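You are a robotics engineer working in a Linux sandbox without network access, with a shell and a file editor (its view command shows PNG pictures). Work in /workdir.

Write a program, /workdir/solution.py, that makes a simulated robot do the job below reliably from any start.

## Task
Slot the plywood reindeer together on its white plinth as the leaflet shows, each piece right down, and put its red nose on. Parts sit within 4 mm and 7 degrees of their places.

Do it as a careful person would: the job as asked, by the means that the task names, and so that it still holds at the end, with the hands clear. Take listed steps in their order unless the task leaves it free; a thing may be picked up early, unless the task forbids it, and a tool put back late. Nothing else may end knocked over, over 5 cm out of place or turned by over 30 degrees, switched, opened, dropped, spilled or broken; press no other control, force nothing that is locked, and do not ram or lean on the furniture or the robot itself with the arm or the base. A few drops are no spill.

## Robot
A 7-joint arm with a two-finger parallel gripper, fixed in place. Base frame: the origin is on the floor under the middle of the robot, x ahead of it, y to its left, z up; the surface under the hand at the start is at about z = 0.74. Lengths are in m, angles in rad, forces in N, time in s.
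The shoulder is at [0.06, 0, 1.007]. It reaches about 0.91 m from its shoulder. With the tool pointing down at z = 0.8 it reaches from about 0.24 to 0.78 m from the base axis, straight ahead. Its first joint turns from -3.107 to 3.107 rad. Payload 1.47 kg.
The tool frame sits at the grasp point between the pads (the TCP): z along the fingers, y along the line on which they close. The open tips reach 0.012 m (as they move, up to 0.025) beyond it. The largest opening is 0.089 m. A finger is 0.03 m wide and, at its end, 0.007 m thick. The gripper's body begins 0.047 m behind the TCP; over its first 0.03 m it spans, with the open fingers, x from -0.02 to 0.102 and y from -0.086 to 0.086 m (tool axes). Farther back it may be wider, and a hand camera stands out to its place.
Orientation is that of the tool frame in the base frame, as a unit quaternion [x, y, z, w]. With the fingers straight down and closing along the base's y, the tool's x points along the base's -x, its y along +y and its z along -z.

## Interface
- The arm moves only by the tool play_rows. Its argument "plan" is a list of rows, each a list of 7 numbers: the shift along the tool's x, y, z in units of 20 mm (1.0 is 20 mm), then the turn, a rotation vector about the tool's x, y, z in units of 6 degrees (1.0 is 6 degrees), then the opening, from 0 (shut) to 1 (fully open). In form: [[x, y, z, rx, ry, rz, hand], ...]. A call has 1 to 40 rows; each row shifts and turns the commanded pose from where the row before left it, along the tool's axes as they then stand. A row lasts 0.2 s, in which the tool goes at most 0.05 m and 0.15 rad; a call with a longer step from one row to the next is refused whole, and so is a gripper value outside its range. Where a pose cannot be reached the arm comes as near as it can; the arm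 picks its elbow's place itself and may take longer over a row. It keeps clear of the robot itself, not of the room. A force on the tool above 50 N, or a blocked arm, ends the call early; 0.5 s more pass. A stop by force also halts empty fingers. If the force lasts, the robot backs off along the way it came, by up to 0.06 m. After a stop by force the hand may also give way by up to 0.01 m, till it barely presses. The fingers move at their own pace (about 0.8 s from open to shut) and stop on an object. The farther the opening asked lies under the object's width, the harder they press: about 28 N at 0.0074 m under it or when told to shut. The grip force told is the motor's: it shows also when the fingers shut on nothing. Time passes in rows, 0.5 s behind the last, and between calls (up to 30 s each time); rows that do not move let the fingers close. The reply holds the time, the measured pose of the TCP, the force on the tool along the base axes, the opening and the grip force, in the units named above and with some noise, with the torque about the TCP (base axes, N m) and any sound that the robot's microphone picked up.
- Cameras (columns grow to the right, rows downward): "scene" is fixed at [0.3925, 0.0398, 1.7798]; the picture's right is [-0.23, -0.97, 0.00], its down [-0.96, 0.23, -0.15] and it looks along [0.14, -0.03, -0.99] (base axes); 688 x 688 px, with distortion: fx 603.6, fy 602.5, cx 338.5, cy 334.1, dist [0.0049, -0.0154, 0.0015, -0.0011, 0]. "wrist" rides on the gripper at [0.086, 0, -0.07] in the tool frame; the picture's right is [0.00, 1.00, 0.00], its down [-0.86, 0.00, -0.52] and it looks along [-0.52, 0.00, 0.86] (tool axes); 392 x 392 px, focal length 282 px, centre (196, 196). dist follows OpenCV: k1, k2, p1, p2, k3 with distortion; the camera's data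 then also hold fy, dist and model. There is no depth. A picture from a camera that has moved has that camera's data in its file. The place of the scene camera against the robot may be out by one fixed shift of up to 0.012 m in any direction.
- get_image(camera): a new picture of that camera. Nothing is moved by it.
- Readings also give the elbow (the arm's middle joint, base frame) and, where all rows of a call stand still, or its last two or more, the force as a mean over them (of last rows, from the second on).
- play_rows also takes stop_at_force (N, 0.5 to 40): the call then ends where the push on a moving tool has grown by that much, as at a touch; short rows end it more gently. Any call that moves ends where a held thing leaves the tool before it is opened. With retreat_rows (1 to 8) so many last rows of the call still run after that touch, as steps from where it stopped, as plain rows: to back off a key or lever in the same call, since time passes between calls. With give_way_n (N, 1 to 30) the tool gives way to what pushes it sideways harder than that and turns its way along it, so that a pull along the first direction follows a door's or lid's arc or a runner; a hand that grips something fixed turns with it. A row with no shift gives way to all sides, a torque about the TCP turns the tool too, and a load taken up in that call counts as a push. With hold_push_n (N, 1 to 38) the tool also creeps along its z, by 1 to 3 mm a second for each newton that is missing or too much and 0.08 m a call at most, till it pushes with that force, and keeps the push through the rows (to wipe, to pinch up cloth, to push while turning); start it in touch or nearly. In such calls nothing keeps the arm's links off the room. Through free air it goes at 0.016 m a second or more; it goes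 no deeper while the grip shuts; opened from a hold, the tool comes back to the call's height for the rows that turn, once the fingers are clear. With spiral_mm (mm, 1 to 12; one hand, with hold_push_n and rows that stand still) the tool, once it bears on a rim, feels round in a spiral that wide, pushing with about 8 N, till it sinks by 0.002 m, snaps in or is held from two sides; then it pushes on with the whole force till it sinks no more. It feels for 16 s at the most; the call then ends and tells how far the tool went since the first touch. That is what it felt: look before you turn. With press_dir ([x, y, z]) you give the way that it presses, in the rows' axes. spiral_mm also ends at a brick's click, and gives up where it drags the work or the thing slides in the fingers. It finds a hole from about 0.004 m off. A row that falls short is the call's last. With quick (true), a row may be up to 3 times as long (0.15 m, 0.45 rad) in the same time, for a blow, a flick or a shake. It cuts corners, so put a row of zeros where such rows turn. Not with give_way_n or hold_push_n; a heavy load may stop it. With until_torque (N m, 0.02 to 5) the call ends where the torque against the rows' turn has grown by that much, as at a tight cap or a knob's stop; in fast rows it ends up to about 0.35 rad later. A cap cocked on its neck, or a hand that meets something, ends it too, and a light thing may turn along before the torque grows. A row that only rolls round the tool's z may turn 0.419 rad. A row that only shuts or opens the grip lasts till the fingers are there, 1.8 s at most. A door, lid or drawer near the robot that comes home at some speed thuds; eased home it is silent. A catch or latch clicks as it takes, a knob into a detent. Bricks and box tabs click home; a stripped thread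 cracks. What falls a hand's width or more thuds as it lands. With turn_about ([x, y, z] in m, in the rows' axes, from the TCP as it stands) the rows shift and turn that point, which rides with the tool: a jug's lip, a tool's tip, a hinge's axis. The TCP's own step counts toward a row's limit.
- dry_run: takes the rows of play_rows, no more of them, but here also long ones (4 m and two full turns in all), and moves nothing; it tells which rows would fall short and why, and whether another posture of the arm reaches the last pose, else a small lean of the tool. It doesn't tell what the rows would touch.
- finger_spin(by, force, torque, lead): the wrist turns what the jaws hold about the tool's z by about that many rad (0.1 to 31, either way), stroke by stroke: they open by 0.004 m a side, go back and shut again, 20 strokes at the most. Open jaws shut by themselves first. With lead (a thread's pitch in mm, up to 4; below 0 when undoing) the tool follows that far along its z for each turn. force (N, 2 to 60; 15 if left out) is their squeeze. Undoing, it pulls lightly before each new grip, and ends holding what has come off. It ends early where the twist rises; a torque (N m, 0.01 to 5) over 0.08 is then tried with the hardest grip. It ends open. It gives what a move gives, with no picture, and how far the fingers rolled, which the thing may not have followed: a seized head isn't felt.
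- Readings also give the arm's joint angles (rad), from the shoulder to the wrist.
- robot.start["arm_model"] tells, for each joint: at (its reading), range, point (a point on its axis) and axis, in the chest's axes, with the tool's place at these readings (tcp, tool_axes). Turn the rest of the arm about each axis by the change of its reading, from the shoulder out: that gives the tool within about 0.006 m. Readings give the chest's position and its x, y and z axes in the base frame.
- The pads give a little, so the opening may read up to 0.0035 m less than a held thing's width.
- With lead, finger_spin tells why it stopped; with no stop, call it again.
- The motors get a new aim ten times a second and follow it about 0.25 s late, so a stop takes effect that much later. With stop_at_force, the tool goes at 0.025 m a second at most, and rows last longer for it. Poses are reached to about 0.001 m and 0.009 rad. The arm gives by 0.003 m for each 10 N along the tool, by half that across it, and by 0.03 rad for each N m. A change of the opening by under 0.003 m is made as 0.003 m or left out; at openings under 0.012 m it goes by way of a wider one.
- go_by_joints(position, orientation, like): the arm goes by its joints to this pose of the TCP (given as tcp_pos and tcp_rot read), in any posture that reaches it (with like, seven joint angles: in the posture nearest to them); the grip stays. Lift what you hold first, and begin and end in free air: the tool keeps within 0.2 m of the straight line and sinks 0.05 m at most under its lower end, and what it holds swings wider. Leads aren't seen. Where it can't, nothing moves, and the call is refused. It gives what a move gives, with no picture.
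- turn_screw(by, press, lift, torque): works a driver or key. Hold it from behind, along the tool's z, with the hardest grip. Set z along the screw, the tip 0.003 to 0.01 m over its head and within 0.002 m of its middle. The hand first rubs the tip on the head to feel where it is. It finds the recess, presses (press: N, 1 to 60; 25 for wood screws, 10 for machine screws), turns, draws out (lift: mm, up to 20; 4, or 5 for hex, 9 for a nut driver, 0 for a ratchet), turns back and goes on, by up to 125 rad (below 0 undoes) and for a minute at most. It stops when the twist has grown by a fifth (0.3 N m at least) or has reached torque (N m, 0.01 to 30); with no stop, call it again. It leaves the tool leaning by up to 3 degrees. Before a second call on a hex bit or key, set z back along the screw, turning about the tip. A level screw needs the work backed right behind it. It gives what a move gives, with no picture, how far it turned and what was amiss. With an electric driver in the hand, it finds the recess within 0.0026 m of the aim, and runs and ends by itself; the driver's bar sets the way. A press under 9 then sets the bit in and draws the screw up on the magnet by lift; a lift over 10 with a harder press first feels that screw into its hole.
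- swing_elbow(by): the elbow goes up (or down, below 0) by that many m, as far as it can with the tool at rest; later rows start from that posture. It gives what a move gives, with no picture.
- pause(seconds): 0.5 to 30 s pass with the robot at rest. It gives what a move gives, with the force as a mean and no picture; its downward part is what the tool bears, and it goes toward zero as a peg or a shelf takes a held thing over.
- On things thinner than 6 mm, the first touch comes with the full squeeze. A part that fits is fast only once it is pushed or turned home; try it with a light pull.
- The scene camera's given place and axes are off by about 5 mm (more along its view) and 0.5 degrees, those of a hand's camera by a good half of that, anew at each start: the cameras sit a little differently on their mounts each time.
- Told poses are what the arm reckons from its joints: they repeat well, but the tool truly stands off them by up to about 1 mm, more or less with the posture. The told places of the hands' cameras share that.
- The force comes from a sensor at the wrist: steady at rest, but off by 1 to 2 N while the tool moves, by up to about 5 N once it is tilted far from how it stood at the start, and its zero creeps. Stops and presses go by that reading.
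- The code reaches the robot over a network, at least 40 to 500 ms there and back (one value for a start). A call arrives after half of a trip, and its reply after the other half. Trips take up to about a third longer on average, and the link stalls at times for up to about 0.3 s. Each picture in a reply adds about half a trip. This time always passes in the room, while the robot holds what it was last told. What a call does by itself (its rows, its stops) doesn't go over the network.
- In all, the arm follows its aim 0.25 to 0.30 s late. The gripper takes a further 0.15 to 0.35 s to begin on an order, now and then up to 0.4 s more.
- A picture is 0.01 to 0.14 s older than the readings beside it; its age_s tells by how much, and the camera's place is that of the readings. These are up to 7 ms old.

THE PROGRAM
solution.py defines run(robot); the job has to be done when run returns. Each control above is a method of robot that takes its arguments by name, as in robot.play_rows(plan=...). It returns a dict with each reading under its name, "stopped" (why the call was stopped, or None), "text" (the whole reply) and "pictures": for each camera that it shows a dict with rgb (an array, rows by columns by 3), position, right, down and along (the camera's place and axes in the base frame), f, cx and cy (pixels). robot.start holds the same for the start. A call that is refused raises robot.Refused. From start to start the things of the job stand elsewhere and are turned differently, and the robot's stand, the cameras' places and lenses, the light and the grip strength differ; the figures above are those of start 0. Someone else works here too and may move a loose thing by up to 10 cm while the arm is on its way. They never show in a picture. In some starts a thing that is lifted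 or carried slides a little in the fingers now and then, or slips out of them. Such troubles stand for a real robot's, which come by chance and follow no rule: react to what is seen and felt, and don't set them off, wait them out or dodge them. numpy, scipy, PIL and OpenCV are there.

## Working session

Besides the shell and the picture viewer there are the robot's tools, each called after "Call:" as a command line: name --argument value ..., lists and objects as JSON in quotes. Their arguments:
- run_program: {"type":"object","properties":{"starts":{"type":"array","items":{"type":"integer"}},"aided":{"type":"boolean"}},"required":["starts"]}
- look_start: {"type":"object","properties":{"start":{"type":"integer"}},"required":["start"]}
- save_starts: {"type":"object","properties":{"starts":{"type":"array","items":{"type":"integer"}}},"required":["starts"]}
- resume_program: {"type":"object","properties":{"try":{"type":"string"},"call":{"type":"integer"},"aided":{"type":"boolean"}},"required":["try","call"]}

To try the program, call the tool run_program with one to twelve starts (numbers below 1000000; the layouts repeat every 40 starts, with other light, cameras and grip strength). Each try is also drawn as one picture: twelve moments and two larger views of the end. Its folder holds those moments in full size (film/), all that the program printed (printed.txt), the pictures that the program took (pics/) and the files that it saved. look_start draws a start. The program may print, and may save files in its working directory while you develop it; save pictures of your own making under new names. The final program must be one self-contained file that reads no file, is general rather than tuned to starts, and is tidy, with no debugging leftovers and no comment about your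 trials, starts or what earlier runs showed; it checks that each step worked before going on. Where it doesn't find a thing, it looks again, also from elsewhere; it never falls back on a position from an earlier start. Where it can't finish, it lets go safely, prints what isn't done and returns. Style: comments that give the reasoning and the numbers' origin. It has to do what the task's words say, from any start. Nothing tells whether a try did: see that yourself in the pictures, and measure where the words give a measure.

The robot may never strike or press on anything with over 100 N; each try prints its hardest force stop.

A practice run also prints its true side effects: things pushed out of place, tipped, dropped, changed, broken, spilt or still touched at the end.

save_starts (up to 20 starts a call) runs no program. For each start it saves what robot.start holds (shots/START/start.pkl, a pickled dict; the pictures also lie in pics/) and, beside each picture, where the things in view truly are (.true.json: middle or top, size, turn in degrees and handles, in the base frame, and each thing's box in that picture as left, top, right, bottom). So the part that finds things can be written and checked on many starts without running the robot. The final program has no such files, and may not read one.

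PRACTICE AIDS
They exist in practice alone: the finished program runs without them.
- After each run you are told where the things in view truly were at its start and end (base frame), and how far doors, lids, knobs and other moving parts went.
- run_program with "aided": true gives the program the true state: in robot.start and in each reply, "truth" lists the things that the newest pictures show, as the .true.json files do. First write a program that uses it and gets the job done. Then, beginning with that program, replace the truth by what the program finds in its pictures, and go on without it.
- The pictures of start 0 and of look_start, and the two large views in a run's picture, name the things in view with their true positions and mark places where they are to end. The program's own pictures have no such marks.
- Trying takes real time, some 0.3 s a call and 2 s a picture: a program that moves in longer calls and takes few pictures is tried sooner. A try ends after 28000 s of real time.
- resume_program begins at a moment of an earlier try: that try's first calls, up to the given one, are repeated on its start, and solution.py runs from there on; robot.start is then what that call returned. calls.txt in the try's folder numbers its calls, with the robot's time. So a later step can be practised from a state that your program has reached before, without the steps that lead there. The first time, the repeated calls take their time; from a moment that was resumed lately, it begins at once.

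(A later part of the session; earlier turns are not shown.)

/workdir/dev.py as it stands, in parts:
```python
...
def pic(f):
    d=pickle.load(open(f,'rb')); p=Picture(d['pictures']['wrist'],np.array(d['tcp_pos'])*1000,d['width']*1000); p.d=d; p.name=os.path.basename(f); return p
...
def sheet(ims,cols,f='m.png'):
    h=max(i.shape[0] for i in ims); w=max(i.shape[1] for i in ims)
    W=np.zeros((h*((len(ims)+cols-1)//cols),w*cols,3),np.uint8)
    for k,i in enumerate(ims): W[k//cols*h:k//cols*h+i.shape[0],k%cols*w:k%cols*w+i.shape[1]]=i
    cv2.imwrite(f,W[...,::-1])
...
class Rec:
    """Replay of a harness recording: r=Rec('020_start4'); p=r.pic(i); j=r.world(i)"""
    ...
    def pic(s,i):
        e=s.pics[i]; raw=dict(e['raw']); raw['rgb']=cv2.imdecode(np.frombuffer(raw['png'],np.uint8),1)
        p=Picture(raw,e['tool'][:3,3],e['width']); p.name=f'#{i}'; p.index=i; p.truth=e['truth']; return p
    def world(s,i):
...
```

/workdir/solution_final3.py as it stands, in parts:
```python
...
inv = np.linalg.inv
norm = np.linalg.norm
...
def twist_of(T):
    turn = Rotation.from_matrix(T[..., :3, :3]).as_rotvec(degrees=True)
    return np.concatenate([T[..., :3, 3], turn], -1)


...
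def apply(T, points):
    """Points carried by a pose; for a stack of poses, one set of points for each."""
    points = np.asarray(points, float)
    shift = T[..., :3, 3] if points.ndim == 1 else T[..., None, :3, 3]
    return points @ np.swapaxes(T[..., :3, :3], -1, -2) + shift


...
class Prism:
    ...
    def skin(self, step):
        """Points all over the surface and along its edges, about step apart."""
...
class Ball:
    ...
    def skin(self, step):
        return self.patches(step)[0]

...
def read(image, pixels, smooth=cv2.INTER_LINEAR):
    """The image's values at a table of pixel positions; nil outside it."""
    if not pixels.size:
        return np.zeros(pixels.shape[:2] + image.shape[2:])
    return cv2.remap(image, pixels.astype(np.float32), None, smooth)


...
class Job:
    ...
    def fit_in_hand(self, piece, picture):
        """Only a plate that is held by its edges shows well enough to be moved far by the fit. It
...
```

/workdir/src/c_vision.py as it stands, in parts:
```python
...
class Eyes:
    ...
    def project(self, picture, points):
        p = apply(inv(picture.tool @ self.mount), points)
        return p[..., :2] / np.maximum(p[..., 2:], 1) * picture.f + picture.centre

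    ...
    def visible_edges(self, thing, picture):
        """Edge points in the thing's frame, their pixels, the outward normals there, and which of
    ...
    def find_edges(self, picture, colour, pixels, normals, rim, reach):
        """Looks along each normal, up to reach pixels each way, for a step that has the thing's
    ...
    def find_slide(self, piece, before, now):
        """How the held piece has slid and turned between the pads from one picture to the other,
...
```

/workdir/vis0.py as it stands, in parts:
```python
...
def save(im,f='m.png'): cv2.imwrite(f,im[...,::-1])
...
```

```bash
cd /workdir && cat dev.py; ls *.py | tr '\n' ' '; grep -l find_slide *.py; sed -n 75,260p src/c_vision.py
```

```text
import pickle,glob,re,sys,time,os
def source(parts):
    s=''.join(open(f'/workdir/{os.environ.get("SRC","src")}/{p}.py').read() for p in parts)
    return s
PARTS=['a_geom','b_kit','c_vision','d_arm','e_plan','f_job']
open('/workdir/all_.py','w').write(source(PARTS))
exec(compile(source(PARTS),'/workdir/all_.py','exec'))
np.set_printoptions(precision=2,suppress=True,linewidth=170)
def pic(f):
    d=pickle.load(open(f,'rb')); p=Picture(d['pictures']['wrist'],np.array(d['tcp_pos'])*1000,d['width']*1000); p.d=d; p.name=os.path.basename(f); return p
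def overlay(E,p,things,sc=3,reach=2):
    im=cv2.resize((255*(p.rgb/255)**0.8).astype(np.uint8),None,fx=sc,fy=sc,interpolation=cv2.INTER_CUBIC)
    for t in things:
        if t.pose is None or not t.shapes: continue
        pts,px,n,rim=E.visible_edges(t,p)
        if not len(pts): continue
        off,tr=E.find_edges(p,t.colour,px,n,rim,reach)
        for q,o,w,r in zip(px,off,tr,rim):
            c=((0,255,0) if r else (0,255,255)) if (abs(o)<1 and w>(0.2 if r else 0.1)) else ((255,0,255) if r else (0,0,255))
            cv2.circle(im,tuple(np.round(((q+0.5)*sc-0.5)*16).astype(int)),12 if sc>1.5 else 4,c,-1,cv2.LINE_AA,4)
    im=np.ascontiguousarray(im[::-1,::-1]); cv2.putText(im,getattr(p,'name',''),(4,14),0,0.5,(255,255,0)); return im
def sheet(ims,cols,f='m.png'):
    h=max(i.shape[0] for i in ims); w=max(i.shape[1] for i in ims)
    W=np.zeros((h*((len(ims)+cols-1)//cols),w*cols,3),np.uint8)
    for k,i in enumerate(ims): W[k//cols*h:k//cols*h+i.shape[0],k%cols*w:k%cols*w+i.shape[1]]=i
    cv2.imwrite(f,W[...,::-1])
def rect(E,p,T,ur,vr,sc=6,y=0,gamma=0.7,step=10):
    U,V=np.meshgrid(np.arange(ur[0],ur[1],1/sc),np.arange(vr[1],vr[0],-1/sc))
    X=apply(T,np.stack([U,0*U+y,V],-1).reshape(-1,3)); q=E.project(p,X).reshape(*U.shape,2)
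    im=np.clip(read(p.rgb,q,cv2.INTER_CUBIC),0,255)
    from vis0 import grid
    return grid(im,ur,vr,sc,step,gamma)

class Rec:
    """Replay of a harness recording: r=Rec('020_start4'); p=r.pic(i); j=r.world(i)"""
    def __init__(s,name):
        d=pickle.load(open(f'/workdir/runs/{name}/rec.pkl','rb')); s.pics=d['pics']; s.final=d['final']; s.shoulder=d['shoulder']; s.name=name
    def pic(s,i):
        e=s.pics[i]; raw=dict(e['raw']); raw['rgb']=cv2.imdecode(np.frombuffer(raw['png'],np.uint8),1)
        p=Picture(raw,e['tool'][:3,3],e['width']); p.name=f'#{i}'; p.index=i; p.truth=e['truth']; return p
    def world(s,i):
        st=s.pics[i]['state'] if i<len(s.pics) else s.final; e=s.pics[min(i,len(s.pics)-1)]
        class A(Arm):
            def __init__(a): a.shoulder=s.shoulder; a.opening=e['width']
            pose=e["tool"]; width=e["width"]; tangled=False
            def can_follow(a,path): return True
        j=Job.__new__(Job); real=globals()['Arm']; globals()['Arm']=lambda r:A()
        try: j.__init__(None)
        finally: globals()['Arm']=real
        if 'leaflet' in st['things']: j.eyes.things.append(make_leaflet(j.board))
        if st['racks']: j.eyes.things.append(Thing('racks','board',[],[Prism(o,t,f) for o,t,f in st['racks']]))
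        for t in [j.board,*j.eyes.things]: t.pose,t.held=st['things'][t.name]
        for t in j.eyes.things:
            if t.name in ('racks','leaflet'): t.pose=j.board.pose
        j.eyes.mount=st['mount']; j.eyes.white=st['white']; j.by={t.name:t for t in [j.board,*j.eyes.things]}
        j.seated=[j.by[n] for n in st['seated']]
        return j
    def view(s,i,after=None,names=None,sc=1.5):
        j=s.world(i+1 if after is None else after); p=s.pic(i)
        return overlay(j.eyes,p,[t for t in j.eyes.things if names is None or t.name in names],sc)
agr.py all_.py asm4.py bundle.py dev.py diag.py e1.py e10.py e11.py e12.py e13.py e14.py e15.py e16.py e17.py e18.py e19.py e2.py e3.py e4.py e5.py e6.py e7.py e8.py e9.py ed.py ex1.py ex2.py ex3.py ex4.py ex5.py ex6.py ex7.py ex_asm.py fake.py harness.py last.py lib.py lint.py mk.py mont.py ns.py pc.py refine.py show.py slides.py solution.py solution_final1.py solution_final2.py solution_final3.py t1.py t10.py t11.py t12.py t13.py t14.py t15.py t16.py t17.py t18.py t19.py t2.py t20.py t21.py t22.py t23.py t24.py t25.py t26.py t27.py t28.py t29.py t2b.py t3.py t30.py t31.py t32.py t33.py t34.py t35.py t36.py t37.py t38.py t39.py t4.py t40.py t41.py t42.py t43.py t44.py t45.py t46.py t47.py t48.py t49.py t5.py t50.py t51.py t52.py t53.py t54.py t55.py t56.py t57.py t58.py t59.py t6.py t60.py t61.py t62.py t63.py t64.py t65.py t66.py t7.py t8.py t9.py tab.py teq.py tr.py v.py vis0.py all_.py
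solution.py
solution_final1.py
solution_final2.py
solution_final3.py
t19.py
t40.py
t50.py
t63.py
teq.py
        """The same picture, taken as if from a slightly different place."""
        other = copy(self)
        other.tool = pose(shift) @ self.tool
        return other

    def shows(self, pixels, margin=0):
        last = np.array(self.rgb.shape[1::-1]) - 1
        return ((pixels >= margin) & (pixels <= last - margin)).all(-1)


def read(image, pixels, smooth=cv2.INTER_LINEAR):
    """The image's values at a table of pixel positions; nil outside it."""
    if not pixels.size:
        return np.zeros(pixels.shape[:2] + image.shape[2:])
    return cv2.remap(image, pixels.astype(np.float32), None, smooth)


class Eyes:
    """Finds things of known shape in wrist pictures and measures their poses."""

    def __init__(self, board, things):
        self.board, self.things = board, things
        self.mount = MOUNT
        self.white = np.array([0.03, 0.09])  # its hue in middling light, till it is measured
        self.dice = np.random.default_rng(0)

    def share(self, picture, colour):
        key = colour, tuple(self.white)
        if key not in picture.shares:
            smooth = cv2.GaussianBlur(picture.rgb, (0, 0), 0.6)
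            picture.shares[key] = colour_share(smooth, colour, self.white).astype(np.float32)
        return picture.shares[key]

    def eye(self, picture):
        return apply(picture.tool, self.mount[:3, 3])

    def project(self, picture, points):
        p = apply(inv(picture.tool @ self.mount), points)
        return p[..., :2] / np.maximum(p[..., 2:], 1) * picture.f + picture.centre

    def others(self, thing):
        return [other for other in self.things if other.pose is not None and other is not thing]

    def hidden(self, tool, points, things):
        """Which of the points (base frame) lie behind one of the things, with the tool at tool."""
        hidden = np.zeros(len(points), bool)
        for thing in things:
            local = inv(thing.pose_at(tool))
            eye, own = apply(local @ tool, self.mount[:3, 3]), apply(local, points)
            for solid in thing.solids:
                hidden[~hidden] = solid.hides(eye, own[~hidden])
        return hidden

    def covered(self, picture, things):
        """The pixels that the things cover."""
        mask = np.zeros(picture.rgb.shape[:2], np.uint8)
        for thing in things:
            T = thing.pose_at(picture.tool)
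            for solid in thing.solids:
                for polygon in solid.polygons(apply(inv(T), self.eye(picture))):
                    pixels = np.clip(self.project(picture, apply(T, polygon)), -9999, 9999)
                    cv2.fillPoly(mask, [pixels.round().astype(np.int32)], 1)
        return mask

    # Finding, by colour ---------------------------------------------------------------------------

    def on_table(self, picture):
        """The pixels that look down on this table; the walls and the next table are cream too.
        Its top reaches from 440 mm before the board's middle to 300 mm behind it."""
        rows, columns = np.indices(picture.rgb.shape[:2])
        camera = inv(self.board.pose) @ picture.tool @ self.mount
        rays = np.dstack([(np.dstack([columns, rows]) - picture.centre) / picture.f, rows * 0 + 1])
        x, y, z = np.moveaxis(rays @ camera[:3, :3].T, -1, 0)
        length = (camera[2, 3] + BOARD_THICKNESS) / np.maximum(-z, 1e-6)
        x, y = camera[0, 3] + length * x, camera[1, 3] + length * y
        return (abs(x) < TABLE_END) & (y > -440) & (y < 300)

    def evidence(self, thing, picture):
        """Per pixel: up to 1 where it has the thing's colour, -0.6 where not, and 0 where the
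        fingers or another piece may hide it, or where something else has that colour too."""
        def outside(*names):
            things = [other for other in others if other.name in names]
            return cv2.dilate(self.covered(picture, things), SQUARE) == 0

        others = [picture.fingers, *self.others(thing)]
        # Where two colours meet, a line of mixed pixels may have the thing's colour: drop it.
        share = cv2.morphologyEx(self.share(picture, thing.colour), cv2.MORPH_OPEN, SQUARE)
        image = (share - NEUTRAL) / (1 - NEUTRAL)
        if thing.colour == "cream":  # racks and paper are nearly as pale, and the plinth glares too
            dazzled = glare(cv2.dilate(picture.rgb, SQUARE)) > 0
            # Lit by the board, the paper's second hue is about 0.15; that of cream is 0.24.
            yellow = (hues(cv2.blur(picture.rgb, (3, 3))) - self.white)[..., 1] > 0.21
            sure = outside("racks") & (outside("leaflet") | yellow) & (outside("plinth") | ~dazzled)
        else:  # a patch that lies wholly within the leaflet may be one of its drawings
            _, patches = cv2.connectedComponents((image > 0).astype(np.uint8))
            sure = np.isin(patches, patches[outside("leaflet")])
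        pieces = [other.name for other in others if isinstance(other, Piece)]
        return np.minimum(image, sure) * outside("fingers", *pieces) * self.on_table(picture)

    def top_view(self, pictures, images, xs, ys, height):
        """The images' mean on a level plane, as a table over xs and ys; 0 where none shows it."""
        points = lattice(xs, ys, [height]).reshape(len(xs), len(ys), 3)
        total = count = 0
        for picture, image in zip(pictures, images):
            pixels = self.project(picture, points)
            free = 1 - self.covered(picture, [picture.fingers]).astype(np.float32)
            total, count = total + read(image * free, pixels), count + read(free, pixels)
        return total / np.maximum(count, 1)

    def find_slab(self, thing, pictures, height):
        """Puts the thing on the level patch of its colour and size that has other colours all
        round it. Its x points to the robot's right, its y away from the robot."""
        cell, (length, width) = 5.0, thing.shapes[0].high / 5.0
        xs, ys = np.arange(150, 1000, cell), np.arange(-700, 700, cell)
        shares = [self.share(picture, thing.colour) for picture in pictures]
        image, best = self.top_view(pictures, shares, xs, ys, height), -np.inf
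        offsets = np.arange(-int(1.3 * length) - 5, int(1.3 * length) + 6)
        grid = lattice(offsets, offsets, [0]).reshape(len(offsets), -1, 3)
        for yaw in np.arange(-180, 0, 2):
            x, y, _ = np.moveaxis(abs(apply(pose(z=-yaw), grid)), -1, 0)
            outside = np.maximum(x - length, y - width)
            inner, ring = outside < 0, (outside >= 0) & (outside < 5)
            match = cv2.filter2D(image, -1, inner / inner.sum() - ring / ring.sum())
            if match.max() > best:
                best, (i, j) = match.max(), np.unravel_index(match.argmax(), match.shape)
                thing.pose = pose((xs[i], ys[j], height), z=yaw)
        return best

    def balance_white(self, pictures):
        """Takes the colour cast from the board, since the white plinth is often overexposed."""
        def bare_board(picture):
            return self.covered(picture, [self.board]) * self.share(picture, "board") > 0.5

        pixels = np.vstack([picture.rgb[bare_board(picture)] for picture in pictures])
        self.white = np.median(hues(pixels), 0) - BOARD_HUE

    def guesses(self, piece, pictures, places):
        """Starts for a search, at those of the places that have the piece's colour in all pictures
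        that show them: poses upright, lying flat, on any edge and turned anyhow, each lot with its
        spread."""
        votes = np.zeros(len(places))
        for picture in pictures:
            wide = cv2.dilate(self.evidence(piece, picture), SQUARE)
            parts = np.array_split(places, len(places) // 30000 + 1)  # remap takes 32767 at most
            seen = np.concatenate([read(wide, self.project(picture, p[None]))[0] for p in parts])
            votes += np.where(seen < 0, 3 * seen, seen)
        if votes.max() < 0.5:
            return []
        chance, count, lots = ramp(votes / votes.max(), 0.3, 1) ** 2, 4000, []
        for tilts, sway in ((np.zeros((count, 3)), 0),
                            (self.dice.choice([-90, 90], (count, 1)) * [1, 0, 0], 0),
                            (self.dice.uniform(-180, 180, (count, 1)) * [0, 1, 0], 12),
                            (Rotation.random(count, self.dice).as_rotvec(degrees=True), 12)):
            spots = self.dice.choice(places, count, p=chance / chance.sum())
            spins = twisted(np.c_[spots, self.dice.uniform(0, 360, (count, 1)) * UP])
            # Any point of the piece may be at the spot; its middle may even lie in a gap.
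            points = twisted(np.c_[-self.dice.choice(piece.patches[0], count), 0 * tilts])
            poses = spins @ twisted(np.c_[0 * tilts, tilts]) @ points
            lots.append((poses, np.array([8, 8, 8, sway, sway, 12])))
        return lots if piece.flat else lots[:1]

    def overlap(self, thing, poses, pictures, images):
        """For each pose, the sum of the images over the pixels that the thing would cover."""
        (points, areas), total = thing.patches, 0
        for picture, image in zip(pictures, images):
            T = inv(picture.tool @ self.mount) @ poses
            p = apply(T, points)
            depth = np.maximum(p[..., 2], 30)
            size = np.maximum(-dot(areas @ np.swapaxes(T[:, :3, :3], 1, 2), p), 0) / depth ** 3
            pixels = p[..., :2] / depth[..., None] * picture.f + picture.centre
            total = total + dot(size, read(image, pixels)) * picture.f ** 2
        return total

    def climb(self, piece, poses, spread, pictures, sharp):
        """Improves the best of the poses by ever smaller random steps about the piece's middle
        (spread: three shifts and three turns), and gives the few that end best."""
        soft = [cv2.GaussianBlur(image, (0, 0), 1.5) for image in sharp]
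        scores = self.overlap(piece, poses, pictures, soft)
        rounds = (1, 24, soft), (0.5, 12, soft), (0.25, 6, sharp), (0.12, 3, sharp)
        for scale, count, images in rounds:
            poses = piece.distinct(poses[np.argsort(-scores)[:600]], count)
            for _ in range(4):
                steps = self.dice.normal(size=(len(poses), 40, 6)) * spread * scale
                steps[:, 0] = 0
                middles = twisted(np.c_[apply(poses, piece.middle), np.zeros((len(poses), 3))])
                trials = middles[:, None] @ twisted(steps) @ (inv(middles) @ poses)[:, None]
```

```bash
cd /workdir && cat t63.py; echo ------; cat t50.py; cat > t70.py <<'E'
exec(open('dev.py').read())
r=Rec('056_start331')
ims=[]
for i in (9,10,11,17,18,19):
    p=r.pic(i); im=(255*(p.rgb/255)**0.6).astype(np.uint8)[::-1,::-1][0:300,150:245]
    ims.append(cv2.resize(np.ascontiguousarray(im),None,fx=2.7,fy=2.7,interpolation=cv2.INTER_CUBIC))
sheet(ims,6)
E
python3 t70.py
```

```text
# replay of all tracks of plates held by their edges, with other reaches
from dev import *
from multiprocessing import Pool
def jobs():
    for f in sorted(glob.glob('runs/*/log.txt')):
        run=f.split('/')[1]
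        if run<'031' or not os.path.exists(f'runs/{run}/rec.pkl'): continue
        L=open(f).read().split('\n'); w=None; items=[]; first=None
        for i,l in enumerate(L):
            g=re.search(r' take\([a-z ]+, grip\(w(\d+)',l)
            if g: w=int(g.group(1)); first=None
            m=re.search(r'track\(([a-z ]+)\) -> #(\d+)',l)
            if m and w and w>12 and m.group(1)!='nose':
                k=int(m.group(2)); first=k-1 if first is None else first
                items.append((m.group(1),first,k))
        if items: yield run,items
def one(a):
    run,items=a; r=Rec(run); out=[]
    for name,first,k in items:
        res=[]
        for reaches in ((6,3,2),(16,8,4,2)):
            j=r.world(k); p=j.by[name]
            if not p.held: break
            p.pose=r.pics[first+1]['state']['things'][name][0]; pic=r.pic(k)
            p.pose=j.eyes.find_slide(p,r.pic(first),pic)@p.pose
            a=j.eyes.fit([p],[pic],[1.5,0.5,1.5,0.4,2.25,0.4] if len(reaches)==3 else [1.5,1.5,1.5,1.5,2.25,1.5],reaches,about=pose((0,0,15)))
            tr=[x for x in pic.truth or [] if name.split()[-1] in x['name'].split()[-1]]
            c=apply(pic.tool@p.pose,(p.skin.min(0)+p.skin.max(0))/2)
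            res.append((round(a,2),round(min([norm(np.array(x['centre'])*1000-c) for x in tr],default=-1),1),apply(p.pose,p.skin)))
        if len(res)==2: out.append((run,name,k,res[0][:2],res[1][:2],round(norm(res[0][2]-res[1][2],axis=1).max(),1)))
    return out
if __name__=='__main__':
    A=[]
    with Pool(2) as P:
        for o in P.imap(one,list(jobs())): A+=o
    for o in A:
        if o[5]>1 or o[3][0]<0.6: print(*o)
    print(len(A),np.mean([o[3] for o in A],0),np.mean([o[4] for o in A],0),np.median([o[3] for o in A],0),np.median([o[4] for o in A],0))
------
from dev import *
r=Rec('034_start27'); j=r.world(57); n=j.by['nose']; print(n.held)
a=r.pic(57); j.fit_in_hand(n,a); b=r.pic(59); E=j.eyes
points, pixels, normals, rim = E.visible_edges(n, a)
offset, trust = E.find_edges(a, n.colour, pixels, normals, rim, 3)
useful = (abs(normals[:, 1]) > 0.5) & (trust > 0.05)
found=(pixels+offset[:,None]*normals)[useful]
print(len(points),useful.sum()); print(read(a.steps,found[None])[0]); print(read(b.steps,found[None])[0])
print(twist_of(E.find_slide(n,a,b)), j.fit_in_hand(n,b))
sheet([overlay(E,p,[n],2) for p in (a,r.pic(58),b)],3)
```

View /workdir/m.png

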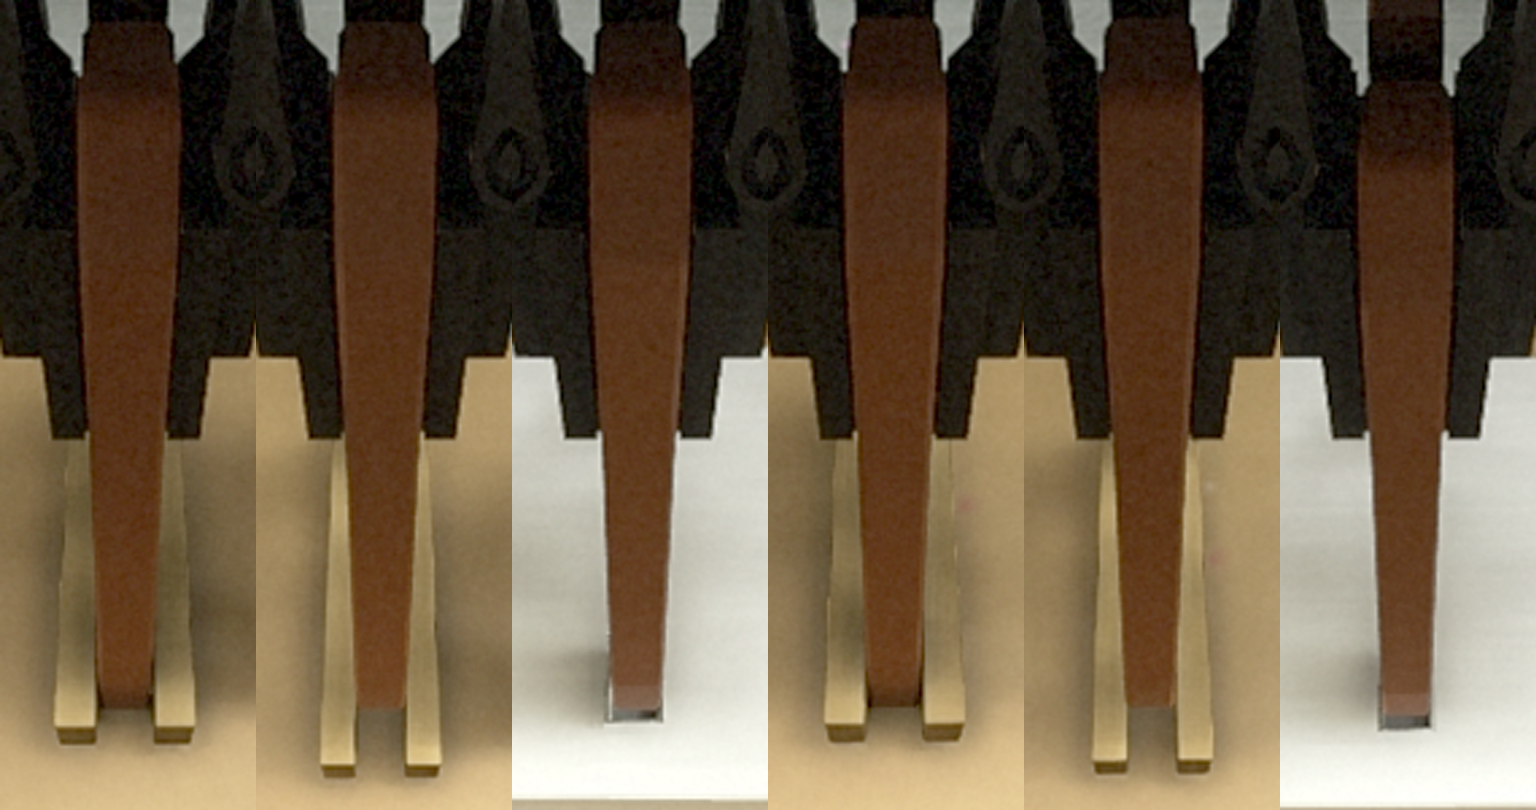

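```bash
cd /workdir && cat > t71.py <<'E'
from dev import *
r=Rec('056_start331')
for name,first,k in (('front legs',9,11),('hind legs',17,19)):
    j=r.world(first+1); p=j.by[name]; E=j.eyes; a,b=r.pic(first),r.pic(k)
    points,pixels,normals,rim=E.visible_edges(p,a)
    offset,trust=E.find_edges(a,p.colour,pixels,normals,rim,3)
    cross=abs(normals[:,1])>0.5
    useful=cross&(trust>0.05)
    found=pixels+offset[:,None]*normals
    P=apply(p.pose,points)
    print(name,twist_of(E.find_slide(p,a,b)))
    for i in np.flatnonzero(cross):
        row=[read(b.steps,(found[i]+E.project(b,apply(b.tool,P[i]+[0,0,f]))-E.project(b,apply(b.tool,P[i])))[None,None])[0,0] for f in (0,6.5,7.5,15)]
        print(points[i],found[i],rim[i],round(offset[i],1),round(trust[i],2),useful[i],read(a.steps,found[i][None,None])[0],np.array(row))
E
python3 t71.py; sed -n 285,384p src/c_vision.py
```

```text
front legs [-0.   0.   7.5  0.   0.   0. ]
[42.   -2.48  2.5 ] [200.26 128.58] True 1.0 0.78 True [0.55] [0.43 0.84 0.84 0.44]
[42.   -1.24  2.5 ] [197.78 128.54] True 1.0 0.88 True [0.59] [0.42 0.84 0.84 0.41]
[42.   0.   2.5] [195.3  128.52] True 1.0 0.9 True [0.6] [0.48 0.85 0.85 0.37]
[42.    1.24  2.5 ] [192.83 128.57] True 1.0 0.88 True [0.61] [0.67 0.88 0.87 0.36]
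[42.    2.48  2.5 ] [190.35 128.52] True 1.0 0.86 True [0.57] [0.73 0.89 0.86 0.32]
[28.6  -2.48 92.2 ] [203.85 293.54] False 0.9 0.06 True [0.12] [0.14 0.07 0.1  0.09]
[28.6  -1.24 92.2 ] [198.92 297.41] False -2.9 0.0 False [0.17] [0.14 0.1  0.1  0.07]
[28.6  0.  92.2] [194.   296.53] False -2.1 0.09 True [0.21] [0.1  0.11 0.15 0.17]
[28.6   1.24 92.2 ] [189.08 297.68] False -3.2 0.0 False [0.16] [0.14 0.14 0.09 0.1 ]
[28.6   2.48 92.2 ] [184.18 291.51] False 2.9 0.17 True [0.24] [0.24 0.19 0.14 0.1 ]
[ 20.9   -2.48 102.  ] [204.25 350.67] False 0.2 0.03 False [0.19] [0.16 0.15 0.08 0.17]
[ 20.9   -1.24 102.  ] [199.01 348.65] False -1.8 0.05 False [0.21] [0.26 0.18 0.26 0.17]
[ 20.9   0.  102. ] [193.77 349.04] False -1.4 0.04 False [0.23] [0.22 0.14 0.1  0.09]
[ 20.9    1.24 102.  ] [188.51 352.53] False 2.1 0.02 False [0.27] [0.22 0.16 0.12 0.09]
[ 20.9    2.48 102.  ] [183.28 349.15] False -1.2 0.04 False [0.21] [0.33 0.11 0.08 0.21]
[  6.4   -2.48 102.  ] [203.33 383.37] True 1.4 0.08 True [0.35] [0.22 0.17 0.24 0.12]
[  6.4   -1.24 102.  ] [198.61 383.46] True 1.5 0.06 True [0.34] [0.3  0.15 0.28 0.12]
[  6.4   0.  102. ] [193.9  383.61] True 1.6 0.09 True [0.42] [0.3  0.18 0.25 0.14]
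[  6.4    1.24 102.  ] [189.19 383.39] True 1.4 0.07 True [0.35] [0.32 0.14 0.3  0.09]
[  6.4    2.48 102.  ] [184.47 383.3 ] True 1.3 0.08 True [0.35] [0.21 0.23 0.26 0.23]
hind legs [-0.03  0.   15.    0.    0.    0.  ]
[42.   -2.48  2.5 ] [200.08 129.49] True 0.5 0.89 True [0.58] [0.28 0.42 0.34 0.85]
[42.   -1.24  2.5 ] [197.61 129.51] True 0.5 0.91 True [0.58] [0.19 0.39 0.3  0.85]
[42.   0.   2.5] [195.14 129.48] True 0.5 0.91 True [0.59] [0.25 0.43 0.35 0.85]
[42.    1.24  2.5 ] [192.66 129.51] True 0.5 0.93 True [0.62] [0.19 0.54 0.49 0.84]
[42.    2.48  2.5 ] [190.19 129.53] True 0.5 0.89 True [0.62] [0.19 0.61 0.52 0.83]
[28.6  -2.48 92.2 ] [204.3  297.86] False -2.8 0.0 False [0.08] [0.13 0.13 0.15 0.17]
[28.6  -1.24 92.2 ] [199.4  294.62] False 0.5 0.11 True [0.22] [0.12 0.11 0.12 0.16]
[28.6  0.  92.2] [194.49 297.85] False -2.8 0.0 False [0.13] [0.11 0.18 0.11 0.11]
[28.6   1.24 92.2 ] [189.59 298.35] False -3.2 0.0 False [0.14] [0.18 0.14 0.16 0.19]
[28.6   2.48 92.2 ] [184.68 298.34] False -3.2 0.0 False [0.07] [0.14 0.17 0.13 0.1 ]
[ 20.9   -2.48 102.  ] [204.85 347.72] False -3.2 0.0 False [0.11] [0.12 0.09 0.17 0.12]
[ 20.9   -1.24 102.  ] [199.61 349.74] False -1.2 0.08 True [0.2] [0.18 0.2  0.15 0.16]
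[ 20.9   0.  102. ] [194.38 350.7 ] False -0.3 0.06 True [0.2] [0.19 0.15 0.13 0.1 ]
[ 20.9    1.24 102.  ] [189.15 350.22] False -0.7 0.06 True [0.21] [0.16 0.14 0.18 0.24]
[ 20.9    2.48 102.  ] [183.93 347.7 ] False -3.2 0.0 False [0.18] [0.12 0.18 0.08 0.13]
[  6.4   -2.48 102.  ] [203.87 384.72] True 2.4 0.09 True [0.42] [0.18 0.19 0.2  0.22]
[  6.4   -1.24 102.  ] [199.17 384.66] True 2.3 0.06 True [0.32] [0.3  0.14 0.13 0.23]
[  6.4   0.  102. ] [194.47 384.52] True 2.2 0.11 True [0.45] [0.32 0.19 0.16 0.28]
[  6.4    1.24 102.  ] [189.77 385.13] True 2.8 0.07 True [0.42] [0.3  0.17 0.23 0.21]
[  6.4    2.48 102.  ] [185.07 384.75] True 2.4 0.08 True [0.38] [0.37 0.08 0.18 0.27]
        them lie on the silhouette."""
        T = thing.pose_at(picture.tool)
        eye = apply(inv(T), self.eye(picture))
        point, out, rim = map(np.concatenate, zip(*(shape.edges(eye) for shape in thing.shapes)))
        pixels, sight = self.project(picture, apply(T, point)), unit(eye - point)
        others = [other for other in (*self.others(thing), picture.fingers) if other is not thing]
        # Both sides of an edge must be in sight, or another thing's edge would be taken for it.
        keep = picture.shows(pixels, 5)
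        keep[keep] = ~self.hidden(picture.tool, apply(T, point + 0.8 * out)[keep], [*others, thing])
        keep[keep] = ~self.hidden(picture.tool, apply(T, point - out + 1.5 * sight)[keep], others)
        point, out, rim, pixels = point[keep], out[keep], rim[keep], pixels[keep]
        along, outward = (self.project(picture, apply(T, point + 0.1 * way)) - pixels
                          for way in (np.cross(out, sight[keep]), out))
        normals = unit(along)[:, ::-1] * [1, -1]
        return point, pixels, normals * np.sign(dot(normals, outward))[:, None], rim

    def find_edges(self, picture, colour, pixels, normals, rim, reach):
        """Looks along each normal, up to reach pixels each way, for a step that has the thing's
        colour on its inner side. Gives its offset, and how much to trust it (0 to 1)."""
        s = np.arange(-reach - 2.5, reach + 2.6, 0.5)
        line = pixels[:, None] + s[:, None] * normals[:, None]
        aside = (normals[:, ::-1] * [1, -1])[:, None]
        rgb = sum(read(picture.rgb, line + k * aside, cv2.INTER_CUBIC) for k in (-1, 0, 1)) / 3
        share = read(self.share(picture, colour), line)
        step = norm(rgb[:, 5:-3] - rgb[:, 3:-5], axis=2)
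        before, here, after = step[:, :-2], step[:, 1:-1], step[:, 2:]
        inner, outer, s = share[:, 1:-9], share[:, 9:-1], s[5:-5]
        clear = here / grain(rgb[:, 5:-5])
        trust = clear ** 2 / (clear ** 2 + 4) * (clear > 0.8) * (here >= before) * (here > after)
        # A silhouette has the colour inside only; a crease, which is less sharp, on both sides.
        silhouette, crease = (0.15 + 0.85 * inner) * (1 - 0.6 * outer), 0.4 * inner * outer
        trust *= np.where(rim[:, None], silhouette, crease)
        rows = np.arange(len(pixels))
        best = (trust * here ** 0.5 * np.exp(-(s / reach) ** 2)).argmax(1)
        a, b, c = before[rows, best], here[rows, best], after[rows, best]
        peak = np.clip((a - c) / np.minimum(2 * (a - 2 * b + c), -1e-6), -0.5, 0.5)
        return s[best] + 0.5 * peak, trust[rows, best]

    def calibrate(self, pictures):
        """The camera sits up to 5 mm off its given place. The open fingers, which stand still in
        all pictures, seem to be off by as much the other way. Gives the share of their edges that
        agree."""
        still = copy(pictures[0])
        still.rgb, still.shares = np.mean([picture.rgb for picture in pictures], 0), {}
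        still.fingers, self.mount = make_fingers(OPEN), MOUNT
        agreement = self.fit([still.fingers], [still], MOUNT_ERROR, (24, 12, 5, 2, 2), about=MOUNT)
        self.mount = inv(still.fingers.pose) @ MOUNT
        return agreement

    def fit(self, group, pictures, sigma, reaches=(6, 3, 2), about=None):
        """Moves the things of the group, as one, till their edges lie on those in the pictures.

        sigma tells how well the pose was known before: three shifts and three turns, in the frame
        about (the first thing's, if left out). Gives the share of the visible silhouette that was
        found in its place."""
        about = group[0].pose if about is None else about
        before = [thing.pose for thing in group]
        # Further unknowns: glare, which moves all edges of a bright thing outward (px), and the
        # arm's own error, which shifts each of several pictures in its own way.
        arm_error = ARM_ERROR if len(pictures) > 1 else 1e-3
        sigma = np.r_[sigma, 0.5, np.full(3 * len(pictures), arm_error)]
        x, agreement = np.zeros(len(sigma)), 0.0

        def misses(x):
            move = about @ twisted(x[:6]) @ inv(about)
            return x[6] * rim + np.concatenate([
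                dot(self.project(view, apply(parent @ move, points)) - found, normals)
                for view, parent, points, found, normals in seen])

        for reach in reaches:
            seen, marks = [], []
            for index, shift in enumerate(x[7:].reshape(-1, 3)):
                view = pictures[index].shifted(-about[:3, :3] @ shift)
                for thing, first in zip(group, before):
                    points, pixels, normals, rim = self.visible_edges(thing, view)
                    offset, trust = self.find_edges(view, thing.colour, pixels, normals, rim, reach)
                    seen.append((view, view.tool if thing.held else np.eye(4), apply(first, points),
                                 pixels + offset[:, None] * normals, normals))
                    marks.append(np.c_[trust, rim, np.full(len(rim), index)])
            if not any(map(len, marks)):
                return 0.0
            trust, rim, source = np.vstack(marks).T
            miss = misses(x)
            slopes = np.stack([(misses(x + 0.01 * e) - miss) / 0.01 for e in np.eye(len(x))[:7]], 1)
            slopes = np.hstack([slopes, *(slopes[:, :3] * (source == index)[:, None]
                                          for index in range(len(pictures)))])
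            # An edge is found to 0.2 px, but its neighbours share its error: each counts as 1 px.
            change = np.zeros(len(x))
            for width in np.geomspace(reach, reach / 4, 6):
                weight = trust / (1 + ((miss + slopes @ change) / width) ** 2) ** 2
                normal = slopes.T @ (weight[:, None] * slopes) + np.diag(sigma ** -2.0)
                change = -np.linalg.solve(normal, slopes.T @ (weight * miss) + x / sigma ** 2)
            x = x + change
            for thing, first in zip(group, before):
                thing.pose = about @ twisted(x[:6]) @ inv(about) @ first
            good = (abs(miss + slopes @ change) < 1.0) & (trust > 0.2)
            agreement = good @ rim / max(rim.sum(), 20)
        return agreement

    def find_slide(self, piece, before, now):
```

```bash
cd /workdir && cat t40.py; echo -----; cat t19.py | head -60; nproc; ls -d runs/*/rec.pkl | wc -l; du -sh runs
```

```text
from dev import *
import json
def old(run,c,width=9.0):
    fs=sorted(glob.glob(f'runs/{run}/pics/*_wrist.png'),key=lambda f:int(f.split('/')[-1].split('_')[0]))[1:]
    cs=[int(l.split()[0]) for l in open(f'runs/{run}/calls.txt') if 'get_image' in l]
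    f=dict(zip(cs,fs))[c]; raw=json.load(open(f[:-4]+'.json')); raw['rgb']=cv2.imread(f)[...,::-1].copy()
    C=np.eye(4); C[:3,:3]=np.array([raw['right'],raw['down'],raw['along']]).T; C[:3,3]=1000*np.array(raw['position'])
    p=Picture(raw,(C@inv(MOUNT))[:3,3],width); p.name=f'c{c}'; return p
def grip_index(r,name):
    return next(i for i,e in enumerate(r.pics) if e['state']['things'][name][1])
if __name__=='__main__':
  ims=[]
  for rec,run,name,c0,cs in (('040_start148','039_start148','antlers',199,(201,205)),('040_start140','039_start140','front legs',38,(40,45)),('040_start140','039_start140','body',157,(159,163))):
    r=Rec(rec); i=grip_index(r,name); j=r.world(i); piece=j.by[name]; p0=old(run,c0)
    a=j.eyes.fit([piece],[p0],[.15,.5,.15,.4,.2,.4],about=pose((0,0,15))); first=piece.pose
    ims.append(overlay(j.eyes,p0,[piece],1.5))
    for c in cs:
        p=old(run,c); piece.pose=first; M=j.eyes.find_slide(piece,p0,p); piece.pose=M@piece.pose
        b=j.eyes.fit([piece],[p],[.15,.5,.15,.4,.2,.4],about=pose((0,0,15)))
        print(name,c,round(a,2),round(b,2),'slid',piece.place-apply(first,piece.middle),twist_of(M)[4].round(1),'max',norm(apply(piece.pose,piece.skin)-apply(first,piece.skin),axis=1).max().round(1))
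        ims.append(overlay(j.eyes,p,[piece],1.5))
  sheet(ims,3)
-----
from dev import *
# slide measure on recorded pairs: reference = first in-hand picture
for n in sys.argv[1:]:
    r=Rec(n); ref=None
    for i,e in enumerate(r.pics):
        held=[k for k,(T,h) in e['state']['things'].items() if h]
        if not held: ref=None; continue
        def tru(i):
            x=[x for x in r.pics[i]['truth'] or [] if held[0].split()[-1] in x['name'].split()[-1]]
            if not x: return np.full(3,np.nan),np.nan
            x=min(x,key=lambda x:norm(np.array(x['centre'])*1000-r.pics[i]['tool'][:3,3])); return apply(inv(r.pics[i]['tool']),np.array(x['centre'])*1000),x.get('tilt')
        if ref is None: ref=i; cnt=0; continue
        cnt+=1
        if cnt>2 and cnt%5: continue
        j=r.world(ref); pc=j.held; t0=time.time()
        M=j.eyes.find_slide(pc,r.pic(ref),r.pic(i)); c=apply(pc.pose,(pc.skin.min(0)+pc.skin.max(0))/2)
        print(n,held[0][:6],ref,i,'est',(apply(M,c)-c)[::2].round(1),twist_of(M)[4].round(),'true',(tru(i)[0]-tru(ref)[0])[::2].round(),tru(ref)[1],tru(i)[1],np.array(j.eyes.dbg),f'{time.time()-t0:.1f}s')
2
97
6.2G	runs
```

```bash
cd /workdir && cat > t72.py <<'E'
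# builds a set of (first picture, later picture, true slide) for plates in the hand
from dev import *
out=[]
for f in sorted(glob.glob('runs/*/rec.pkl')):
    run=f.split('/')[1]
    if run<'024': continue
    try: r=Rec(run)
    except Exception as e: print(run,e); continue
    L=open(f'runs/{run}/log.txt').read()
    tracked=set(map(int,re.findall(r'track\([a-z ]+\) -> \[?#(\d+)',L)))
    ref=None
    for i,e in enumerate(r.pics):
        held=[k for k,(T,h) in e['state']['things'].items() if h]
        if not held or held[0]=='nose': ref=None; continue
        name=held[0]
        def tru(i):
            x=[x for x in r.pics[i]['truth'] or [] if name.split()[-1] in x['name'].split()[-1]]
            if not x: return None
            x=min(x,key=lambda x:norm(np.array(x['centre'])*1000-r.pics[i]['tool'][:3,3])); return apply(inv(r.pics[i]['tool']),np.array(x['centre'])*1000),x.get('tilt')
        if i not in tracked: ref=i; cnt=0; continue
        if ref is None or ref+1>=len(r.pics): continue
        cnt+=1
        a,b=tru(ref),tru(i)
        if a is None or b is None or cnt>3: continue
        st=r.pics[ref+1]['state']
        if not st['things'][name][1]: continue
        out.append(dict(run=run,name=name,ref=ref,i=i,a=dict(r.pics[ref],state=st),b=r.pics[i],true=b[0]-a[0],at=b[0],tilts=(a[1],b[1]),shoulder=r.shoulder,width=e['width']))
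pickle.dump(out,open('slideset.pkl','wb')); print(len(out))
import collections
print(collections.Counter((o['name'].split()[-1],o['width']<11,bool(norm(o['true'])>2.5)) for o in out))
E
time python3 t72.py; ls -la slideset.pkl
```

```text
1284
Counter({('legs', True, False): 310, ('ears', True, False): 258, ('body', True, False): 175, ('antlers', True, False): 145, ('saddle', True, False): 131, ('saddle', False, False): 45, ('legs', False, False): 43, ('ears', False, False): 37, ('legs', True, True): 25, ('antlers', False, False): 20, ('body', True, True): 19, ('saddle', True, True): 15, ('ears', True, True): 14, ('body', False, False): 14, ('legs', False, True): 9, ('antlers', True, True): 8, ('ears', False, True): 8, ('body', False, True): 6, ('antlers', False, True): 2})
-rw-r--r-- 1 agent agent 405284964 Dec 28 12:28 slideset.pkl
real	0m4.445s
user	0m2.091s
sys	0m2.226s
```

```bash
cd /workdir && cat > t73.py <<'E'
# evaluates find_slide (+ in-hand fit) on the set
from dev import *
from multiprocessing import Pool
S=pickle.load(open('slideset.pkl','rb'))
def load(o):
    r=Rec.__new__(Rec); r.pics=[o['a'],o['b']]; r.shoulder=o['shoulder']
    j=r.world(0); return j,j.by[o['name']],r.pic(0),r.pic(1)
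def one(k):
    o=S[k]; j,p,a,b=load(o); mid=(p.skin.min(0)+p.skin.max(0))/2; c=apply(p.pose,mid)
    j.first_hold=a,p.pose
    M=j.eyes.find_slide(p,a,b); p.pose=M@p.pose; ag=j.fit_in_hand(p,b)
    return np.r_[apply(p.pose,mid)-c,twist_of(M)[4],ag,apply(M,c)-c]
def report(R,show=True):
    T=np.array([o['true'] for o in S]); err=norm((R[:,:3]-T)[:,::2],axis=1)
    kinds=np.array([o['name'].split()[-1]+('' if o['width']<11 else '-edge') for o in S]); moved=norm(T,axis=1)>2.5
    for k in sorted(set(kinds)):
        m=kinds==k; print(f'{k:13s} still {(err[m&~moved]>3).sum()}/{(m&~moved).sum()}  moved {(err[m&moved]>3).sum()}/{(m&moved).sum()}  >6: {(err[m]>6).sum()}')
    print('total',(err>3).sum(),(err>6).sum())
    if show:
        for k in np.flatnonzero(err>3): o=S[k]; print(k,o['run'],o['name'],o['ref'],o['i'],round(o['width']),'true',o['true'][::2].round(1),o['tilts'],'est',R[k,:3:2].round(1),R[k,3].round(),'ag',R[k,4].round(2))
if __name__=='__main__':
    with Pool(2) as P: R=np.array(P.map(one,range(len(S)),20))
    np.save(sys.argv[1]+'.npy',R); report(R)
E
export OMP_NUM_THREADS=1 OPENBLAS_NUM_THREADS=1; time python3 t73.py base
```

```text
antlers       still 0/145  moved 6/8  >6: 6
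antlers-edge  still 0/20  moved 0/2  >6: 0
body          still 0/175  moved 5/19  >6: 4
body-edge     still 0/14  moved 0/6  >6: 0
ears          still 0/258  moved 8/14  >6: 6
ears-edge     still 0/37  moved 1/8  >6: 1
legs          still 9/310  moved 12/25  >6: 16
legs-edge     still 0/43  moved 2/9  >6: 2
saddle        still 0/131  moved 2/15  >6: 1
saddle-edge   still 0/45  moved 0/0  >6: 0
total 45 36
51 030_start0 hind legs 22 23 9 true [-2.8 18.6] (0, 4) est [-0.  4.] -1.0 ag 0.78
52 030_start0 hind legs 22 24 9 true [-2.3 19. ] (0, 3) est [-0.   4.5] 0.0 ag 0.86
75 030_start1 saddle 61 63 0 true [-134.2  344.4] (90, 90) est [-9.9  5.1] 0.0 ag 0.0
139 031_start1 ears 9 10 9 true [0.8 2.7] (166, 171) est [ 2.3 12. ] 10.0 ag 0.56
140 031_start1 ears 9 11 9 true [0.8 2.7] (166, 171) est [ 2.  12.8] 9.0 ag 0.55
154 032_start15 ears 75 76 9 true [-3.4 12. ] (1, 2) est [0.  8.5] 0.0 ag 0.88
282 032_start16 hind legs 17 19 9 true [-0.  -0.7] (0, 1) est [ 0. 10.] 0.0 ag 0.75
332 032_start22 hind legs 17 18 9 true [0.2 6.8] (0, 2) est [ 0. 11.] 0.0 ag 0.94
333 032_start22 hind legs 17 19 9 true [0.5 6.6] (0, 2) est [ 0. 11.] 0.0 ag 0.9
339 032_start22 ears 41 43 9 true [-5.9 24.4] (0, 15) est [0.  6.5] 0.0 ag 0.21
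340 032_start22 ears 41 44 9 true [-8.5 19.2] (0, 9) est [0.3 4.7] 3.0 ag 0.37
358 032_start24 front legs 9 11 9 true [ 0.4 -0.4] (0, 1) est [-0.1 11.5] 0.0 ag 0.73
426 034_start29 front legs 9 11 9 true [0.4 0.4] (0, 1) est [-0.1 16.5] 0.0 ag 0.78
622 036_start27 front legs 9 11 9 true [10.3 36.8] (0, 1) est [-0.1 24. ] 0.0 ag 0.7
623 036_start27 front legs 9 12 9 true [10.9 35.4] (0, 0) est [-0.1 23.5] 0.0 ag 0.75
625 036_start27 front legs 29 31 9 true [-0.5 -0.7] (0, 0) est [-0.  17.5] 0.0 ag 0.74
627 036_start27 hind legs 37 39 9 true [ 0.6 -0.9] (0, 1) est [-0. 16.] 0.0 ag 0.73
637 036_start27 antlers 102 103 9 true [ 3.4 20.5] (0, 18) est [0.1 1.2] -2.0 ag 0.19
641 036_start29 hind legs 17 19 9 true [ 0.5 -0.3] (0, 0) est [-0.1 14.5] 0.0 ag 0.74
692 036_start34 ears 57 59 18 true [-3.4 -1.1] (119, 2) est [-7.   3.7] -4.0 ag 0.7
699 037_start18 front legs 9 11 13 true [-5.  41.8] (0, 28) est [-0.  5.] 0.0 ag 0.05
700 037_start18 front legs 9 12 10 true [-8.4 48.9] (0, 20) est [ 0.  23.5] 0.0 ag 0.06
837 040_start140 ears 41 43 9 true [-4.2 22.1] (0, 16) est [-0. -0.] 0.0 ag 0.12
838 040_start140 ears 41 44 9 true [-5.  20.6] (0, 13) est [ 2.4 11.3] 15.0 ag 0.74
888 041_start148 front legs 9 12 12 true [17.7 43.4] (0, 19) est [-0.  3.] 0.0 ag 0.14
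904 041_start148 body 125 127 9 true [-2.   5.9] (0, 4) est [-0.6  0.4] 1.0 ag 0.73
912 041_start148 saddle 164 165 9 true [-3.6 11.1] (0, 0) est [-1.6  8.9] 1.0 ag 0.75
946 041_start20 ears 119 121 9 true [0.6 3.2] (1, 4) est [0. 0.] 0.0 ag 0.7
988 041_start27 hind legs 40 42 9 true [-0.1 -0.2] (0, 0) est [-0.1 16. ] 0.0 ag 0.75
1004 041_start34 hind legs 32 34 9 true [0.1 4.6] (0, 0) est [0. 0.] 0.0 ag 0.93
1005 041_start34 hind legs 32 35 9 true [-0.4  4.5] (0, 3) est [0.  1.5] 0.0 ag 0.81
1032 043_start20 front legs 9 11 9 true [0.5 0.2] (0, 4) est [-0.   4.5] 0.0 ag 0.72
1036 043_start20 body 25 27 9 true [-2.6  2.8] (0, 4) est [-6.9 11.6] 0.0 ag 0.8
1051 043_start26 body 36 39 9 true [-4.1  9.1] (0, 3) est [-12.3  16.2] -6.0 ag 0.86
1052 043_start26 body 49 50 9 true [ 0.9 21.8] (0, 0) est [ 0.6 35.1] -1.0 ag 0.65
1132 049_start205 antlers 9 11 9 true [ 6.7 45.4] (57, 20) est [0. 0.] 0.0 ag 0.18
1133 049_start205 antlers 9 12 9 true [ 7.2 45. ] (57, 19) est [0. 0.] 0.0 ag 0.22
1138 051_start205 antlers 0 1 0 true [-1.5 94. ] (57, 57) est [-1.1 10.9] 0.0 ag 0.1
1139 051_start205 antlers 0 2 0 true [ 101.3 -151.3] (57, 57) est [-1.9  4.8] -11.0 ag 0.0
1169 054_start13 body 25 26 9 true [ 4.9 23.9] (0, 1) est [ 0.1 29.5] 0.0 ag 0.92
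1189 054_start17 hind legs 17 19 9 true [ 0.6 35.2] (0, 0) est [ 0. 26.] 0.0 ag 0.82
1190 054_start17 hind legs 17 20 9 true [-0.1 33.6] (0, 2) est [-0.4 26. ] 1.0 ag 0.71
1244 054_start38 antlers 107 108 9 true [ 1.2 18. ] (0, 18) est [-0.1 -0.1] 0.0 ag 0.27
1275 056_start331 front legs 9 11 9 true [ 0.1 -0.1] (0, 0) est [0.  7.5] 0.0 ag 0.81
1277 056_start331 hind legs 17 19 9 true [-0.7  6.5] (0, 0) est [-0. 15.] 0.0 ag 0.79
real	1m17.671s
user	2m27.219s
sys	0m4.146s
```

```bash
cd /workdir && cat > t74.py <<'E'
from t73 import *
ims=[]
for k in map(int,sys.argv[1:]):
    j,p,a,b=load(S[k])
    pts,px,n,rim=j.eyes.visible_edges(p,a); m=abs(n[:,1])>0.5
    for q in (a,b):
        im=(255*(q.rgb/255)**0.6).astype(np.uint8).copy()
        if q is a:
            for (u,v),r in zip(px[m],rim[m]): im[int(round(v)),160:166]=(0,255,0) if r else (0,255,255)
        im=cv2.resize(np.ascontiguousarray(im[::-1,::-1][0:340,160:232]),None,fx=1.5,fy=1.5,interpolation=cv2.INTER_CUBIC)
        cv2.putText(im,str(k),(2,500),0,0.5,(0,0,255)); ims.append(im)
sheet(ims,14)
E
python3 t74.py 51 332 358 622 1004 1189 1032 154 339 837 637 1244 904 1052
```

```text
(no output)
```

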